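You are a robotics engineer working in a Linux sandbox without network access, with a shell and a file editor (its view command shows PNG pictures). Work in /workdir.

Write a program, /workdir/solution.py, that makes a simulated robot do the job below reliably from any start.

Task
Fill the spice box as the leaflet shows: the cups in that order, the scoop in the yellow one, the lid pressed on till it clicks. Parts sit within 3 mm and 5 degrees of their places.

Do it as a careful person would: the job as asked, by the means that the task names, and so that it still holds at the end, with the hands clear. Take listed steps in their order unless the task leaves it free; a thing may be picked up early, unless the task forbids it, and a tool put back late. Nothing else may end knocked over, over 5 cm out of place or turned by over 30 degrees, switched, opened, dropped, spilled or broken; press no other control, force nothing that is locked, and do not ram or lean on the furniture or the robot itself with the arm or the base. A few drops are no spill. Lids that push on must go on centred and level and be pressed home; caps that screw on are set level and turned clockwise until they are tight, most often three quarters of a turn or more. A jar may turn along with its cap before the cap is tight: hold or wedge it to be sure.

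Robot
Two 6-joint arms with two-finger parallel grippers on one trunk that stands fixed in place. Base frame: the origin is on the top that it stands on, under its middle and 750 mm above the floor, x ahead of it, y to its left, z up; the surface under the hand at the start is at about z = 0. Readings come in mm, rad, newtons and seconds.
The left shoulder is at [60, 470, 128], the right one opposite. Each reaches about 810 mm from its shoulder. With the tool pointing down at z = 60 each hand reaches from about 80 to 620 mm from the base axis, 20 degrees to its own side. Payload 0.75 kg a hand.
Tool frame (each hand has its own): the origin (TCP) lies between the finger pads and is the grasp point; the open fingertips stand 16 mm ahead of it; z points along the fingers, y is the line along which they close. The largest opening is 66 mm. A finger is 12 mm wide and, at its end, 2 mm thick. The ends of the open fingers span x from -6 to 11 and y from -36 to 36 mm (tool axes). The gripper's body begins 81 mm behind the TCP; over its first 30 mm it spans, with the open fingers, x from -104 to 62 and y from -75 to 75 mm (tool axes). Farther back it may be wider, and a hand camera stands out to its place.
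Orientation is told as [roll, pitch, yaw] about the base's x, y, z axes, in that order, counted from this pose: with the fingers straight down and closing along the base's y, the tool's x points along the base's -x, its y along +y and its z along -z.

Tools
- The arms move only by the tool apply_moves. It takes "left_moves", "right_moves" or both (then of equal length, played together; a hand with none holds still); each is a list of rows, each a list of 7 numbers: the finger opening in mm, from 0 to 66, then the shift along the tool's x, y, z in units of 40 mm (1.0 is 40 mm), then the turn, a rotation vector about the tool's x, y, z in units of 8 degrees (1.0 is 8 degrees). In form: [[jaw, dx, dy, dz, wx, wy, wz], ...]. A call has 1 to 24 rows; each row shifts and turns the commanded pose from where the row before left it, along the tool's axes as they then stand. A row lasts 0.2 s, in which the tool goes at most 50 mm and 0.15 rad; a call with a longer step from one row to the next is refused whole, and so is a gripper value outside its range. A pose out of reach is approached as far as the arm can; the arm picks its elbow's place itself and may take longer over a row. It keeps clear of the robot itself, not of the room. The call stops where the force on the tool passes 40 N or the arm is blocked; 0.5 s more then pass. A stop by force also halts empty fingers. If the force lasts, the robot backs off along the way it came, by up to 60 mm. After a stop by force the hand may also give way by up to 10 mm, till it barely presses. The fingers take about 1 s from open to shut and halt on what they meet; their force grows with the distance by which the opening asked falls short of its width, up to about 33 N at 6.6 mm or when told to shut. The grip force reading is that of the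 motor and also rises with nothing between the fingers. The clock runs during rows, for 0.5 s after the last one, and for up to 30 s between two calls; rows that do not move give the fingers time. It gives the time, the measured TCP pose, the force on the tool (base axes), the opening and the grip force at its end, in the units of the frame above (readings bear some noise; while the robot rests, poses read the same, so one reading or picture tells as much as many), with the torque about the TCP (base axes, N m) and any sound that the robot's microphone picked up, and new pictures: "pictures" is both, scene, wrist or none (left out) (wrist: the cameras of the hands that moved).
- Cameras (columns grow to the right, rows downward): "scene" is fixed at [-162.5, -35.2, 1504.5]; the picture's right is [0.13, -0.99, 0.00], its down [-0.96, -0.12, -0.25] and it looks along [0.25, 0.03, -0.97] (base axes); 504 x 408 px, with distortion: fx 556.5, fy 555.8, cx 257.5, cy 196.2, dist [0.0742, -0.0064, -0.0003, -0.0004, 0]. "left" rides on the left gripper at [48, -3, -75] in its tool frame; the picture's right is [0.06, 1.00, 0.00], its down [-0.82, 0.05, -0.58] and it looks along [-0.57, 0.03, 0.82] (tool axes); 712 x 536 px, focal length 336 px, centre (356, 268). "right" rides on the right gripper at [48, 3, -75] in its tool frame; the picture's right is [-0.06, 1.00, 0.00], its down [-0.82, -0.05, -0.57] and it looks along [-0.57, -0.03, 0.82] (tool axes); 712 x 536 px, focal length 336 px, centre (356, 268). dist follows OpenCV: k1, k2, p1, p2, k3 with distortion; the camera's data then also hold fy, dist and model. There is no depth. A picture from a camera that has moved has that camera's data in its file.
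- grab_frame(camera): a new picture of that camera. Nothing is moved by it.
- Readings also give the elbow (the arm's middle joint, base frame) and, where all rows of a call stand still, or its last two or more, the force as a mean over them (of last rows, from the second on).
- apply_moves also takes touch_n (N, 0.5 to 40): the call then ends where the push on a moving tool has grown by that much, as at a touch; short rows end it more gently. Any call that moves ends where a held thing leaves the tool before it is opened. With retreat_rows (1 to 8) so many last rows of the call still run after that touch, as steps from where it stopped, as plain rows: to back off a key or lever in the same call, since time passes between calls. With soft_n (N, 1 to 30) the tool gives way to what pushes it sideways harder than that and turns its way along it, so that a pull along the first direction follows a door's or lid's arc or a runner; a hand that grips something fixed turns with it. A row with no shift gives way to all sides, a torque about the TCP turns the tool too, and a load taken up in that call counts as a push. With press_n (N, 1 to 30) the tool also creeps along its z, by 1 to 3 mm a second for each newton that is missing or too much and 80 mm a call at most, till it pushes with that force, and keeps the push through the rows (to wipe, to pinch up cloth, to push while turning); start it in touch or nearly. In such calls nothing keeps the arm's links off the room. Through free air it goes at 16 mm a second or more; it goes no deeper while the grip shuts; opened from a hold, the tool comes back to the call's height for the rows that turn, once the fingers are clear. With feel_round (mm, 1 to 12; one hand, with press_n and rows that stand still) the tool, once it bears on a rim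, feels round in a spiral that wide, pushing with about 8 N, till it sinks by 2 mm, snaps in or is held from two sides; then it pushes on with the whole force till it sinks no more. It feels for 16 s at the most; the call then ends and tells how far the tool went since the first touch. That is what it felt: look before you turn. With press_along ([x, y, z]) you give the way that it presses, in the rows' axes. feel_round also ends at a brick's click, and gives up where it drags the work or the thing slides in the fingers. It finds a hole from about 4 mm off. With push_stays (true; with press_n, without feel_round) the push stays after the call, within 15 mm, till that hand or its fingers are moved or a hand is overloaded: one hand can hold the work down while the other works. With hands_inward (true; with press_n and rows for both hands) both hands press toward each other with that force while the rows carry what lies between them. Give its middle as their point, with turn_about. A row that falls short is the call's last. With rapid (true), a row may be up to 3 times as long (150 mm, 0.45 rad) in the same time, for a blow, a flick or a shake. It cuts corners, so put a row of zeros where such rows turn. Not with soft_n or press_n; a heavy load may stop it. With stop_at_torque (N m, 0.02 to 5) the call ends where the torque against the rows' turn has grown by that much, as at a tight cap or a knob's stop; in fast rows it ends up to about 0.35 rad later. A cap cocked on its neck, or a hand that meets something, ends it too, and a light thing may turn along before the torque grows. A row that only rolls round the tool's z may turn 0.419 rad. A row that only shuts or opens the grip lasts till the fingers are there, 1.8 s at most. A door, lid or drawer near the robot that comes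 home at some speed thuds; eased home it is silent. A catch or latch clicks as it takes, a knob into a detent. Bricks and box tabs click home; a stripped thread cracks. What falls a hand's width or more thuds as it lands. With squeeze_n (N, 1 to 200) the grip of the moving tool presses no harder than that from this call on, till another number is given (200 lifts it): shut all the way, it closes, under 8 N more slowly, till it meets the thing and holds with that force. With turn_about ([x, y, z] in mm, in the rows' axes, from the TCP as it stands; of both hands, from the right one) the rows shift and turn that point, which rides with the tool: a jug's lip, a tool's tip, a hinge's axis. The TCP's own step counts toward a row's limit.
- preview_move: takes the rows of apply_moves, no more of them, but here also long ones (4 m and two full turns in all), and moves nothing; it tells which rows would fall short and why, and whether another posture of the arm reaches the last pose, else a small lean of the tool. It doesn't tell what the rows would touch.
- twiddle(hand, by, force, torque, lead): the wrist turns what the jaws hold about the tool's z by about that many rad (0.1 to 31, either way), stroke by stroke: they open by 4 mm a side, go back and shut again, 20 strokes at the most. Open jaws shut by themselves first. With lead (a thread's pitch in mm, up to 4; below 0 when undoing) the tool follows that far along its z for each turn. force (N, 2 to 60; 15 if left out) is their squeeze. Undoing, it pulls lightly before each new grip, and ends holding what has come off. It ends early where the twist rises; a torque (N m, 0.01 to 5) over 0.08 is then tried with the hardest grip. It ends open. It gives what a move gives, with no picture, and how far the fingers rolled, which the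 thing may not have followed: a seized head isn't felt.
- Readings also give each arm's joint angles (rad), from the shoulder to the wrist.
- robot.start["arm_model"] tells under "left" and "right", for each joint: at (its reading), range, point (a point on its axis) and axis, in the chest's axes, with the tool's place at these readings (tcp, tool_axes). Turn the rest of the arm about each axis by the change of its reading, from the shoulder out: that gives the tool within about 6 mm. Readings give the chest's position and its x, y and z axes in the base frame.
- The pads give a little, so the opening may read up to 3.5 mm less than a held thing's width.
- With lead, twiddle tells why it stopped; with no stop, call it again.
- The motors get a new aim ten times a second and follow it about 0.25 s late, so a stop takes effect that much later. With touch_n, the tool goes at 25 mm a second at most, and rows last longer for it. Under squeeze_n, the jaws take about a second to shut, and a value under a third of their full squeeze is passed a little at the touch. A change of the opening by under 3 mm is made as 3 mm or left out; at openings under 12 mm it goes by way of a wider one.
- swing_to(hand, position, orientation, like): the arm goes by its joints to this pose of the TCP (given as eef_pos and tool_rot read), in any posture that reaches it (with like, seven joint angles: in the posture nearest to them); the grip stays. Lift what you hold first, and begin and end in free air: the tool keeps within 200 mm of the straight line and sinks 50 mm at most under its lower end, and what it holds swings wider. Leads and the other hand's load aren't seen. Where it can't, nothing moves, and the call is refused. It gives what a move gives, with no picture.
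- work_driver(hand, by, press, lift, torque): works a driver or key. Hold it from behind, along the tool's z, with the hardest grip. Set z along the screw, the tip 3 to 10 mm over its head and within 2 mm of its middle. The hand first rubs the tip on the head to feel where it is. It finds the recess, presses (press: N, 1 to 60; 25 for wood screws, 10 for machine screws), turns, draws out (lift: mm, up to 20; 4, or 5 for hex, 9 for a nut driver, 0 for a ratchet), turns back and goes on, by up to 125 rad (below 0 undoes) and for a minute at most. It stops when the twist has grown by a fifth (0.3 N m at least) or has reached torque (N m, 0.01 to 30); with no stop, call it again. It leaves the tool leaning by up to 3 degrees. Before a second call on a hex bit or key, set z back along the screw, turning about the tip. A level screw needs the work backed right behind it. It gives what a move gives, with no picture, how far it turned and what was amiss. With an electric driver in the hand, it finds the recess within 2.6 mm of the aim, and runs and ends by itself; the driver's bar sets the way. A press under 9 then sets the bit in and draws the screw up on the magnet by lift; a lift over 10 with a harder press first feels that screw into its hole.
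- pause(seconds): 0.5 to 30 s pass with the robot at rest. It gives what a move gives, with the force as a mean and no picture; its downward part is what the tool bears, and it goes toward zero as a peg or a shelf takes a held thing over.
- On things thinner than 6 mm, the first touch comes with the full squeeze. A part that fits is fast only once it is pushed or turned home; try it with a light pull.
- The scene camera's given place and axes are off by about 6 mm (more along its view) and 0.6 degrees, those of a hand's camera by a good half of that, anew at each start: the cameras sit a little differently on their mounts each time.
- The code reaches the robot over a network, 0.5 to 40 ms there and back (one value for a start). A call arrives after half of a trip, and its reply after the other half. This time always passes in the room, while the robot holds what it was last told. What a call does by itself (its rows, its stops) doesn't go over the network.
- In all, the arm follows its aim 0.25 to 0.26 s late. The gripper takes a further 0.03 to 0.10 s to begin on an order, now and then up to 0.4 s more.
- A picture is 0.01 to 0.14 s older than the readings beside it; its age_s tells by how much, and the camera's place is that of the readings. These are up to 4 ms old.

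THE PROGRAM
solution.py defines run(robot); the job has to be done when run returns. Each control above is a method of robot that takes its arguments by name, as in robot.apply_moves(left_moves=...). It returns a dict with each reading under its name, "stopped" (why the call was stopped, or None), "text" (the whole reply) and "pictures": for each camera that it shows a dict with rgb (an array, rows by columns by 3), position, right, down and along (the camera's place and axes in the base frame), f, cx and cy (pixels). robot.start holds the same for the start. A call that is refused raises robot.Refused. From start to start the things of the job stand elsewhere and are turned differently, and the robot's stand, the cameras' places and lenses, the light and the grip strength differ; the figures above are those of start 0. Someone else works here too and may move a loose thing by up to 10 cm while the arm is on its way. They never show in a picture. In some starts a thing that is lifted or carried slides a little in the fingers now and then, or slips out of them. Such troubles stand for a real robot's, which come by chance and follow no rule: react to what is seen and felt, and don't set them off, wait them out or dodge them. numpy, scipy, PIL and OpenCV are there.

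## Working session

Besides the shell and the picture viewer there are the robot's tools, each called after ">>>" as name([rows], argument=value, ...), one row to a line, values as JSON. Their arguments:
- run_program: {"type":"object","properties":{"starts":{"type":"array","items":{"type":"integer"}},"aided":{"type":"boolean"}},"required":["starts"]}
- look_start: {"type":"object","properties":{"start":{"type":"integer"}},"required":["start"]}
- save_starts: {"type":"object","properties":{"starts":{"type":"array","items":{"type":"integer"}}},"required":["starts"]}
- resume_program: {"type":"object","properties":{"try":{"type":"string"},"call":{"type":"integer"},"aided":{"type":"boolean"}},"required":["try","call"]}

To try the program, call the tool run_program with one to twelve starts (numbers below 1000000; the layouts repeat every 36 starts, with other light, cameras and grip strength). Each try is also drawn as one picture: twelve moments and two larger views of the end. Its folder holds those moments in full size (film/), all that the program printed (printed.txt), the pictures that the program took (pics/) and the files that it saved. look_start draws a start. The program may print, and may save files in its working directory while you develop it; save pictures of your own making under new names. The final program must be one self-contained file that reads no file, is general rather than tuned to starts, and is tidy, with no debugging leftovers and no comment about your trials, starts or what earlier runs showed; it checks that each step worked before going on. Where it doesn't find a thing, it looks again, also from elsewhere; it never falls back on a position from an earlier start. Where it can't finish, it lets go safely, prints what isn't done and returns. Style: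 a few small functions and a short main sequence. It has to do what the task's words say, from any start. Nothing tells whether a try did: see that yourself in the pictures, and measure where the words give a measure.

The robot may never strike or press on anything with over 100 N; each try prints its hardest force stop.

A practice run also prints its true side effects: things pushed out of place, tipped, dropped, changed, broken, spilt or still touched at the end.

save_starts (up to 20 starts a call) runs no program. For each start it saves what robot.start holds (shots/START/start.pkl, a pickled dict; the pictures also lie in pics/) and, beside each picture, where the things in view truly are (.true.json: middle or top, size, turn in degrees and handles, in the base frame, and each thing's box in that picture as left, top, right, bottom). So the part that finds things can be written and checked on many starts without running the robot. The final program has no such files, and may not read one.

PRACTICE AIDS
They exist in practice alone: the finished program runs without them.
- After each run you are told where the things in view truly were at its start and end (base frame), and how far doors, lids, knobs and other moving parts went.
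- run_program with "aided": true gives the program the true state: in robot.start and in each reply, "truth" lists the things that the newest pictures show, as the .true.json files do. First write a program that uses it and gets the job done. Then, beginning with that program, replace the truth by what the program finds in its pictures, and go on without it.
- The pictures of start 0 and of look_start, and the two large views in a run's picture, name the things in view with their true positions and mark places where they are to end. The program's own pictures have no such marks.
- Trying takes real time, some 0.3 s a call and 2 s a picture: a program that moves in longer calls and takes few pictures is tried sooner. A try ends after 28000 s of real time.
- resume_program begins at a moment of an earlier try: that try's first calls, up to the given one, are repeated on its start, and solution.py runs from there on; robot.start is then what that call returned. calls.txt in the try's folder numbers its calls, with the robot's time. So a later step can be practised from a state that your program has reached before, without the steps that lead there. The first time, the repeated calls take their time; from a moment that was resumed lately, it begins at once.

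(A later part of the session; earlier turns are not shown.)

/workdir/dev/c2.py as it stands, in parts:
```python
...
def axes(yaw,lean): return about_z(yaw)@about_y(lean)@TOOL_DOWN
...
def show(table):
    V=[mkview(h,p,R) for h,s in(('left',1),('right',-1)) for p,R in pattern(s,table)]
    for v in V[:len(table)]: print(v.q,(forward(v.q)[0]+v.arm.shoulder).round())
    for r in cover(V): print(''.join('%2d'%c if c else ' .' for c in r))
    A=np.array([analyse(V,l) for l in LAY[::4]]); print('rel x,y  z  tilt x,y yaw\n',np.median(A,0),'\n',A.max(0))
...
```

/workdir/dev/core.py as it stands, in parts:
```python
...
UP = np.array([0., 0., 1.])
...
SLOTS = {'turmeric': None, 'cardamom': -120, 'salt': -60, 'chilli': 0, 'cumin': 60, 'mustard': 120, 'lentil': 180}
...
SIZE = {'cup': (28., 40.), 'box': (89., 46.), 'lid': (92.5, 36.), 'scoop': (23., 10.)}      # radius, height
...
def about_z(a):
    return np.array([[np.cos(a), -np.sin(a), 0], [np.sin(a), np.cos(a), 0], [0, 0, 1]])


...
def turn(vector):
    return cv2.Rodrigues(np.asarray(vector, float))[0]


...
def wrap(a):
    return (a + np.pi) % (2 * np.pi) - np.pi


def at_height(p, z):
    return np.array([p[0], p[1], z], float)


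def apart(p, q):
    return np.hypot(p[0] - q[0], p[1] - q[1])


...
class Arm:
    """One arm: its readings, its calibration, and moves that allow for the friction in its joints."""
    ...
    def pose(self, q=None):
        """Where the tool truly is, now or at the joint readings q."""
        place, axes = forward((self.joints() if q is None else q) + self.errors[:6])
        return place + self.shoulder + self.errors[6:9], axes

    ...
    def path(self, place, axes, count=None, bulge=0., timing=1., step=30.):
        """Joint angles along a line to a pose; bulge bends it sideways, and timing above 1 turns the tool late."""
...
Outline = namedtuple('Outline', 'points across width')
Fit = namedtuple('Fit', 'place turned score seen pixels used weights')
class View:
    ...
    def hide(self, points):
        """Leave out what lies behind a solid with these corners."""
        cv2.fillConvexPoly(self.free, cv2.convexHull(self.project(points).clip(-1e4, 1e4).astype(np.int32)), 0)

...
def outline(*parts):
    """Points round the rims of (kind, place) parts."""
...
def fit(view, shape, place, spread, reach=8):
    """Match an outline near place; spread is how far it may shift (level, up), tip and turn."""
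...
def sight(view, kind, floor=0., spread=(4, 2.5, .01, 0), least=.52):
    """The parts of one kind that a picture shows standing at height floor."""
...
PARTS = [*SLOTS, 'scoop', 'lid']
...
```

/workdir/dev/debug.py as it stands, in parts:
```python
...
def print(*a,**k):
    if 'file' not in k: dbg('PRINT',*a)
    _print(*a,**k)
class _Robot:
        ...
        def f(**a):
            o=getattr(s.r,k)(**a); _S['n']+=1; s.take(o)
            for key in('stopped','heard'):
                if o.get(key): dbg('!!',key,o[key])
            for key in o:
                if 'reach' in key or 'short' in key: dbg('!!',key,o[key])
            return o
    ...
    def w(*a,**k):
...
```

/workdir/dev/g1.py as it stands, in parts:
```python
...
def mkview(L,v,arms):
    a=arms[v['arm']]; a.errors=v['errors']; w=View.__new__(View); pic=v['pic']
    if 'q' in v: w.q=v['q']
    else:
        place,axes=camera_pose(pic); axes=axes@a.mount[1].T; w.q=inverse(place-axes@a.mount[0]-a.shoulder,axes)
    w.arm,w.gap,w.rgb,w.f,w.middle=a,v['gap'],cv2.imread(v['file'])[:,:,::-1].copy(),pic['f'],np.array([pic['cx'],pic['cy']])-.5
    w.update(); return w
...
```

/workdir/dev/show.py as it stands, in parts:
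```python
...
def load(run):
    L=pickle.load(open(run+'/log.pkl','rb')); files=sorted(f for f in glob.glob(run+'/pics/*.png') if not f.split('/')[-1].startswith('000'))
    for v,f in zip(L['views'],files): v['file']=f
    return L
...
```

View /workdir/pics/show.png

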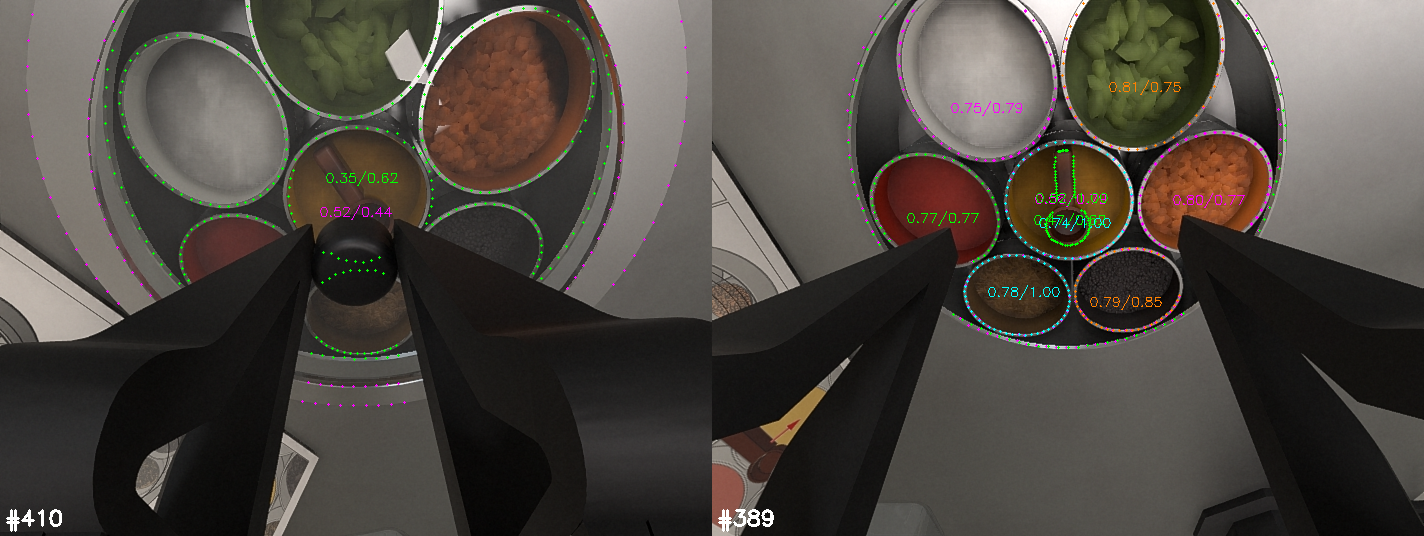

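```bash
cd /workdir && cat > dev/h2.py <<'E'
import sys; sys.path.insert(0,'/workdir/dev')
from g1 import *
from collections import defaultdict
E=defaultdict(list)
for run in sys.argv[1:]:
    L=load('/workdir/runs/'+run); arms={n:Arm(types.SimpleNamespace(start=L['start']),n) for n in('left','right')}
    for v in L['views']:
        H=[f for f in v['fits'] if f[3]==20]; F=[f for f in v['fits'] if f[3]==14 and f[2][0]<3]
        if not H or not F: continue
        held=Fit(*H[0][4]); w=mkview(L,v,arms); kind='cup' if len(H[0][0][0])==48 else 'lid'
        name=max(v['truth'],key=lambda n:v['truth'][n]['centre'][2] if n in PARTS and apart(v['truth'][n]['centre'],held.place)<12 else 0)
        t=v['truth'][name]; true=np.array(t['centre'][:2])-v['truth']['box']['centre'][:2]
        mid=held.place+turn(held.turned)@UP*SIZE[kind][1]/2
        if kind=='cup':
            s=outline(('cup',np.zeros(3))); w.hide(held.place+(np.vstack([s.points,s.points*[1,1,0]])*[1.08,1.08,1])@turn(held.turned).T)
        shape=Outline(*F[0][0]); joint=Fit(*F[0][4]); cups=[shape.points[k:k+48].mean(0)-40*UP for k in range(96,len(shape.points),48)]
        look=at_height(w.axes[:,2],0); R=about_z(-np.arctan2(look[1],look[0]))[:2,:2]
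        est={'joint':joint.place}
        for tag,sp in(('sep',(1.5,.3,0,0)),('sepz',(1.5,1,0,0))):
            ms=[(fit(w,outline((k,p)),joint.place,sp,8),k) for k,p in[('box',np.zeros(3))]+[('cup',c) for c in cups]]
            wt=np.array([max(m.score-.35,0)*m.seen**2*(3 if k=='box' else 1)+1e-6 for m,k in ms])
            est[tag]=wt@np.array([m.place for m,k in ms])/wt.sum(); est[tag+'rim']=ms[0][0].place
        for tag,b in est.items(): E[tag+kind].append(R@((mid-b)[:2]-true))
for tag,e in sorted(E.items(),key=lambda x:x[0][-3:]):
    e=np.array(e); print(tag,len(e),'mean %s sd %s max %.1f'%(e.mean(0).round(2).tolist(),e.std(0).round(2).tolist(),np.hypot(*e.T).max()))
E
python3 dev/h2.py 016_start1 016_start14 016_start3 016_start5; grep -h "reach 20" runs/016_start*/out.txt | cut -c1-150 | awk '{$1="";$3="";$4="";$5="";$6="";$7="";print}' | sed 's/.*shift/shift/' | paste - - | cut -c1-160
```

```text
jointcup 36 mean [0.0, 0.26] sd [0.7, 0.64] max 1.9
sepcup 36 mean [-0.03, 0.21] sd [0.64, 0.66] max 1.8
seprimcup 36 mean [-0.09, 0.18] sd [0.58, 0.7] max 2.0
sepzcup 36 mean [0.0, 0.21] sd [0.67, 0.64] max 1.9
sepzrimcup 36 mean [0.02, 0.13] sd [0.58, 0.65] max 2.0
jointlid 4 mean [0.29, -1.05] sd [0.47, 0.38] max 1.8
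seplid 4 mean [0.06, -0.77] sd [0.47, 0.33] max 1.4
seprimlid 4 mean [-0.2, -1.4] sd [0.42, 1.15] max 2.6
sepzlid 4 mean [0.03, -0.74] sd [0.48, 0.32] max 1.3
sepzrimlid 4 mean [-0.6, -0.77] sd [0.6, 0.25] max 1.7
shift [ 0.5 -0.52 1.41] tilt [-0.9 -1. 0. ] score 0.75 seen 0.73	shift [-0.5 -2.28 -0.68] tilt [-3.4 1.8 0. ] score 0.43 seen 0.75
shift [-0.18 0.15 0.02] tilt [0.8 0.6 0. ] score 0.45 seen 0.73	shift [-0.79 -0.59 -0.23] tilt [-0. 1.6 0. ] score 0.64 seen 0.75
shift [-0.33 -0.8 1.08] tilt [-2.4 0.8 0. ] score 0.72 seen 0.75	shift [0.47 0.08 0.02] tilt [ 0.3 -0.5 0. ] score 0.73 seen 0.75
shift [-0.58 -0.51 0.86] tilt [ 1.5 -0.1 0. ] score 0.66 seen 0.75	shift [-0.66 0.1 0.14] tilt [-0.1 0.8 0. ] score 0.69 seen 0.75
shift [ 3.59 -0.59 -0.69] tilt [-0.2 -0.6 0. ] score 0.57 seen 0.75	shift [0.42 0.05 0.48] tilt [0. 0.9 0. ] score 0.64 seen 0.36
shift [-0.17 0.23 -0.27] tilt [-0.6 -0.1 0. ] score 0.60 seen 0.71	shift [-1. -1.65 -4.6 ] tilt [-4.3 1.8 0. ] score 0.61 seen 0.75
shift [-0.11 -0.21 0.08] tilt [-0.5 0.2 0. ] score 0.65 seen 0.75	shift [-0.92 -0.12 -1.21] tilt [-0.4 1. 0. ] score 0.60 seen 0.75
shift [-0.94 -0.25 0.48] tilt [0.8 1. 0. ] score 0.71 seen 0.73	shift [-1.61 -2.09 -0.39] tilt [ 2.6 -0.4 0. ] score 0.77 seen 0.75
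shift [-0.09 -0.5 -0.36] tilt [0.1 0.1 0. ] score 0.76 seen 0.75	shift [0.1 0.15 0.53] tilt [-0.3 0.3 0. ] score 0.68 seen 0.73
shift [-0.67 -0.03 0.33] tilt [-0.6 1.3 0. ] score 0.72 seen 0.75	shift [0.52 0.08 0.96] tilt [-0.7 0.2 0. ] score 0.61 seen 0.37
shift [-0.41 -0.4 -0.05] tilt [-0.5 0.8 0. ] score 0.66 seen 0.75	shift [-1. -1.03 0.54] tilt [-0.4 1.7 0. ] score 0.70 seen 0.75
shift [ 1.07 0.75 -0.12] tilt [ 0.8 -2.1 0. ] score 0.71 seen 0.75	shift [-0.18 0.18 -0. ] tilt [0.6 0.3 0. ] score 0.69 seen 0.75
shift [-0.59 -0.4 0.21] tilt [-0.8 1.8 0. ] score 0.56 seen 0.73	shift [-0.18 0.43 -0.22] tilt [0.3 0.2 0. ] score 0.57 seen 0.73
shift [-0.61 -0.61 -0.71] tilt [-1.5 1.2 0. ] score 0.74 seen 0.75	shift [ 0.13 -0.17 0.07] tilt [-0.7 -0.1 0. ] score 0.71 seen 0.75
shift [-0.34 0.62 0.73] tilt [1.1 1.3 0. ] score 0.71 seen 0.73	shift [-0.14 -0.31 0.72] tilt [-0.2 0.6 0. ] score 0.70 seen 0.73
shift [ 0.16 0.14 -0.35] tilt [0.2 0.4 0. ] score 0.55 seen 0.73	shift [ 0.83 -1.05 1. ] tilt [ 0.5 -1.2 0. ] score 0.52 seen 0.40
shift [-0.5 1.1 1.3] tilt [-0.2 0.4 0. ] score 0.68 seen 0.73	shift [-1.3 -0.19 -0.15] tilt [-0.2 1.6 0. ] score 0.73 seen 0.75
shift [-0.29 0.41 2.57] tilt [-0.2 0.8 0. ] score 0.74 seen 0.79	shift [-0.67 -1.17 -0.22] tilt [-0.8 -0.6 0. ] score 0.75 seen 0.77
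shift [0.83 0.52 1.48] tilt [ 1.4 -0.4 0. ] score 0.76 seen 0.73	shift [-0.08 0.16 -0.51] tilt [0.7 0.6 0. ] score 0.66 seen 0.73
shift [ 0.41 -0.05 0.35] tilt [-0. 0.9 0. ] score 0.67 seen 0.73	shift [-0.53 0.06 -0.85] tilt [0.1 0.5 0. ] score 0.52 seen 0.44
```

```bash
cd /workdir && cat > dev/h3.py <<'E'
import sys; sys.path.insert(0,'/workdir/dev')
from g1 import *
for run in sys.argv[1:]:
    L=load('/workdir/runs/'+run); arms={n:Arm(types.SimpleNamespace(start=L['start']),n) for n in('left','right')}
    for v in L['views'][24:]:
        t=v['truth'].get('scoop')
        if not t or v['gap']<60: continue
        w=mkview(L,v,arms); c=np.array(t['centre'])
        if np.linalg.norm(w.place-c)>260 or c[2] not in(5,36): continue
        S=[s for s in sight(w,'scoop',c[2]-5,least=.4) if apart(s.pose.place,c)<10]
        if not S: continue
        D=[]
        for n in SLOTS:
            p=np.array(v['truth'][n]['centre'])-20*UP
            if apart(p,c)<150:
                m=fit(w,outline(('cup',np.zeros(3))),p,(3,.5,0,0),14)
                if m.score>.55 and m.seen>.7: D.append(m.place-p)
        R=about_z(-np.radians(t['yaw'])); s=S[0]
        print(run[4:],v['n'],'z',c[2],'eye',(R@(w.place-c)).round(),'raw',(R@(s.pose.place-c))[:2],'rel',(R@(s.pose.place-c-np.mean(D,0)))[:2] if D else None,len(D),'yaw %.1f score %.2f'%(np.degrees(wrap(s.pose.yaw-np.radians(t['yaw']))),s.match.score))
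E
python3 dev/h3.py 016_start1 016_start14 016_start3 016_start5 011_start14 2>&1 | tail -30; python3 - <<'E'
import sys; sys.path.insert(0,'/workdir/dev')
from g1 import *
ims=[]
for run,n in(('016_start5',389),('016_start5',363),('016_start3',478),('016_start3',450)):
    L=load('/workdir/runs/'+run); v=[v for v in L['views'] if v['n']==n][0]; im=cv2.imread(v['file'])
    f=[f for f in v['fits'] if f[3]==5][-1]; m=Fit(*f[4]); c=m.pixels.mean(0).astype(int); x0,y0=max(c[0]-60,0),max(c[1]-85,0)
    cr=cv2.resize(im[y0:y0+170,x0:x0+120],None,fx=3,fy=3,interpolation=cv2.INTER_CUBIC); cr=cv2.convertScaleAbs(cr,alpha=1.5)
    for p in m.pixels: cv2.circle(cr,tuple(((p-[x0,y0]+.5)*3).astype(int)),1,(0,255,0),-1)
    ims.append(cv2.resize(cr,(360,510)))
cv2.imwrite('/workdir/pics/show.png',np.hstack(ims))
E
```

```text
start1 91 z 5.0 eye [127.  -0. 185.] raw [ 2.  -1.5] rel [-1.3  0.8] 1 yaw 0.0 score 0.76
start1 94 z 5.0 eye [127.  -2. 146.] raw [ 1.7 -1.7] rel [-1.7  0.7] 1 yaw 0.1 score 0.71
start1 358 z 5.0 eye [ 56.  -5. 176.] raw [ 2.4 -1.9] rel None 0 yaw 0.1 score 0.73
start1 361 z 5.0 eye [ 57.  -6. 108.] raw [ 2.2 -1.9] rel None 0 yaw 0.2 score 0.64
start1 381 z 36.0 eye [ 55.  -7. 142.] raw [-1.5 -1.9] rel [-0.4 -0.7] 5 yaw -0.5 score 0.60
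start14 368 z 5.0 eye [ 59.  -5. 181.] raw [ 2.8 -0. ] rel None 0 yaw 0.2 score 0.77
start14 371 z 5.0 eye [ 60.  -4. 112.] raw [ 3.  -0.3] rel None 0 yaw 0.1 score 0.72
start14 394 z 36.0 eye [ 56.  -1. 144.] raw [-0.8  2. ] rel [-0.1 -0.1] 6 yaw 0.0 score 0.46
start3 447 z 5.0 eye [ 60.  -2. 178.] raw [-1.8 -1.5] rel None 0 yaw 0.6 score 0.70
start3 450 z 5.0 eye [ 59.  -3. 112.] raw [-2.2 -1.2] rel None 0 yaw 0.5 score 0.56
start3 478 z 36.0 eye [ 59.  -4. 147.] raw [-3.2  0.6] rel [-0.5 -0.3] 7 yaw 0.7 score 0.49
start5 199 z 5.0 eye [-134.   97.  188.] raw [-0.  -4.7] rel [ 1.  -2.6] 1 yaw -2.4 score 0.64
start5 360 z 5.0 eye [ 62.  -8. 175.] raw [-0.4 -2.9] rel [-1.5 -0.9] 1 yaw -0.7 score 0.68
start5 363 z 5.0 eye [ 60.  -7. 109.] raw [-0.4 -3.4] rel [-3.  -0.4] 1 yaw -0.6 score 0.56
start5 389 z 36.0 eye [ 62.  -5. 142.] raw [-0.1 -1.4] rel [-0.9 -0.3] 7 yaw -0.5 score 0.53
start14 671 z 5.0 eye [ 62. -10. 187.] raw [ 3.5 -0.7] rel None 0 yaw 0.1 score 0.77
start14 673 z 5.0 eye [ 61.  -2. 111.] raw [ 3.6 -1. ] rel None 0 yaw 0.2 score 0.73
start14 697 z 36.0 eye [ 54.   2. 148.] raw [-1.4  2.6] rel [-0.7  0.1] 5 yaw 0.5 score 0.52
start14 699 z 36.0 eye [ 55.   4. 148.] raw [-1.6  2.6] rel [-0.7  0.1] 5 yaw 0.5 score 0.58
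start14 701 z 36.0 eye [ 55.   3. 111.] raw [-1.2  2.8] rel [-0.5  0.2] 3 yaw 0.9 score 0.53
start14 710 z 36.0 eye [ 66.  26. 145.] raw [-1.   2.5] rel [-0.5 -0.2] 6 yaw 0.5 score 0.61
start14 713 z 36.0 eye [-61.  -5. 148.] raw [-0.7  2.8] rel [ 0.2 -0. ] 6 yaw 0.8 score 0.51
start14 720 z 36.0 eye [-33.  19. 149.] raw [-0.5  2.5] rel [-0.2 -0.3] 4 yaw 0.3 score 0.66
start14 735 z 36.0 eye [-35.  20. 149.] raw [-0.7  2.6] rel [-0.2 -0.3] 4 yaw 0.3 score 0.64
start14 750 z 36.0 eye [-36.  22. 150.] raw [-1.   2.5] rel [-0.3 -0.3] 4 yaw 0.3 score 0.63
start14 765 z 36.0 eye [-36.  21. 150.] raw [-0.9  2.8] rel [-0.3 -0.3] 4 yaw 0.3 score 0.65
start14 780 z 36.0 eye [-34.  20. 150.] raw [-0.7  2.8] rel [-0.2 -0.3] 4 yaw 0.3 score 0.64
start14 795 z 36.0 eye [-35.  21. 149.] raw [-0.8  2.6] rel [-0.2 -0.3] 4 yaw 0.3 score 0.62
start14 810 z 36.0 eye [-36.  21. 150.] raw [-0.9  2.8] rel [-0.2 -0.4] 4 yaw 0.4 score 0.64
start14 827 z 36.0 eye [ 66.  25. 146.] raw [-1.4  2.6] rel [-0.6 -0.2] 6 yaw 0.5 score 0.61
```

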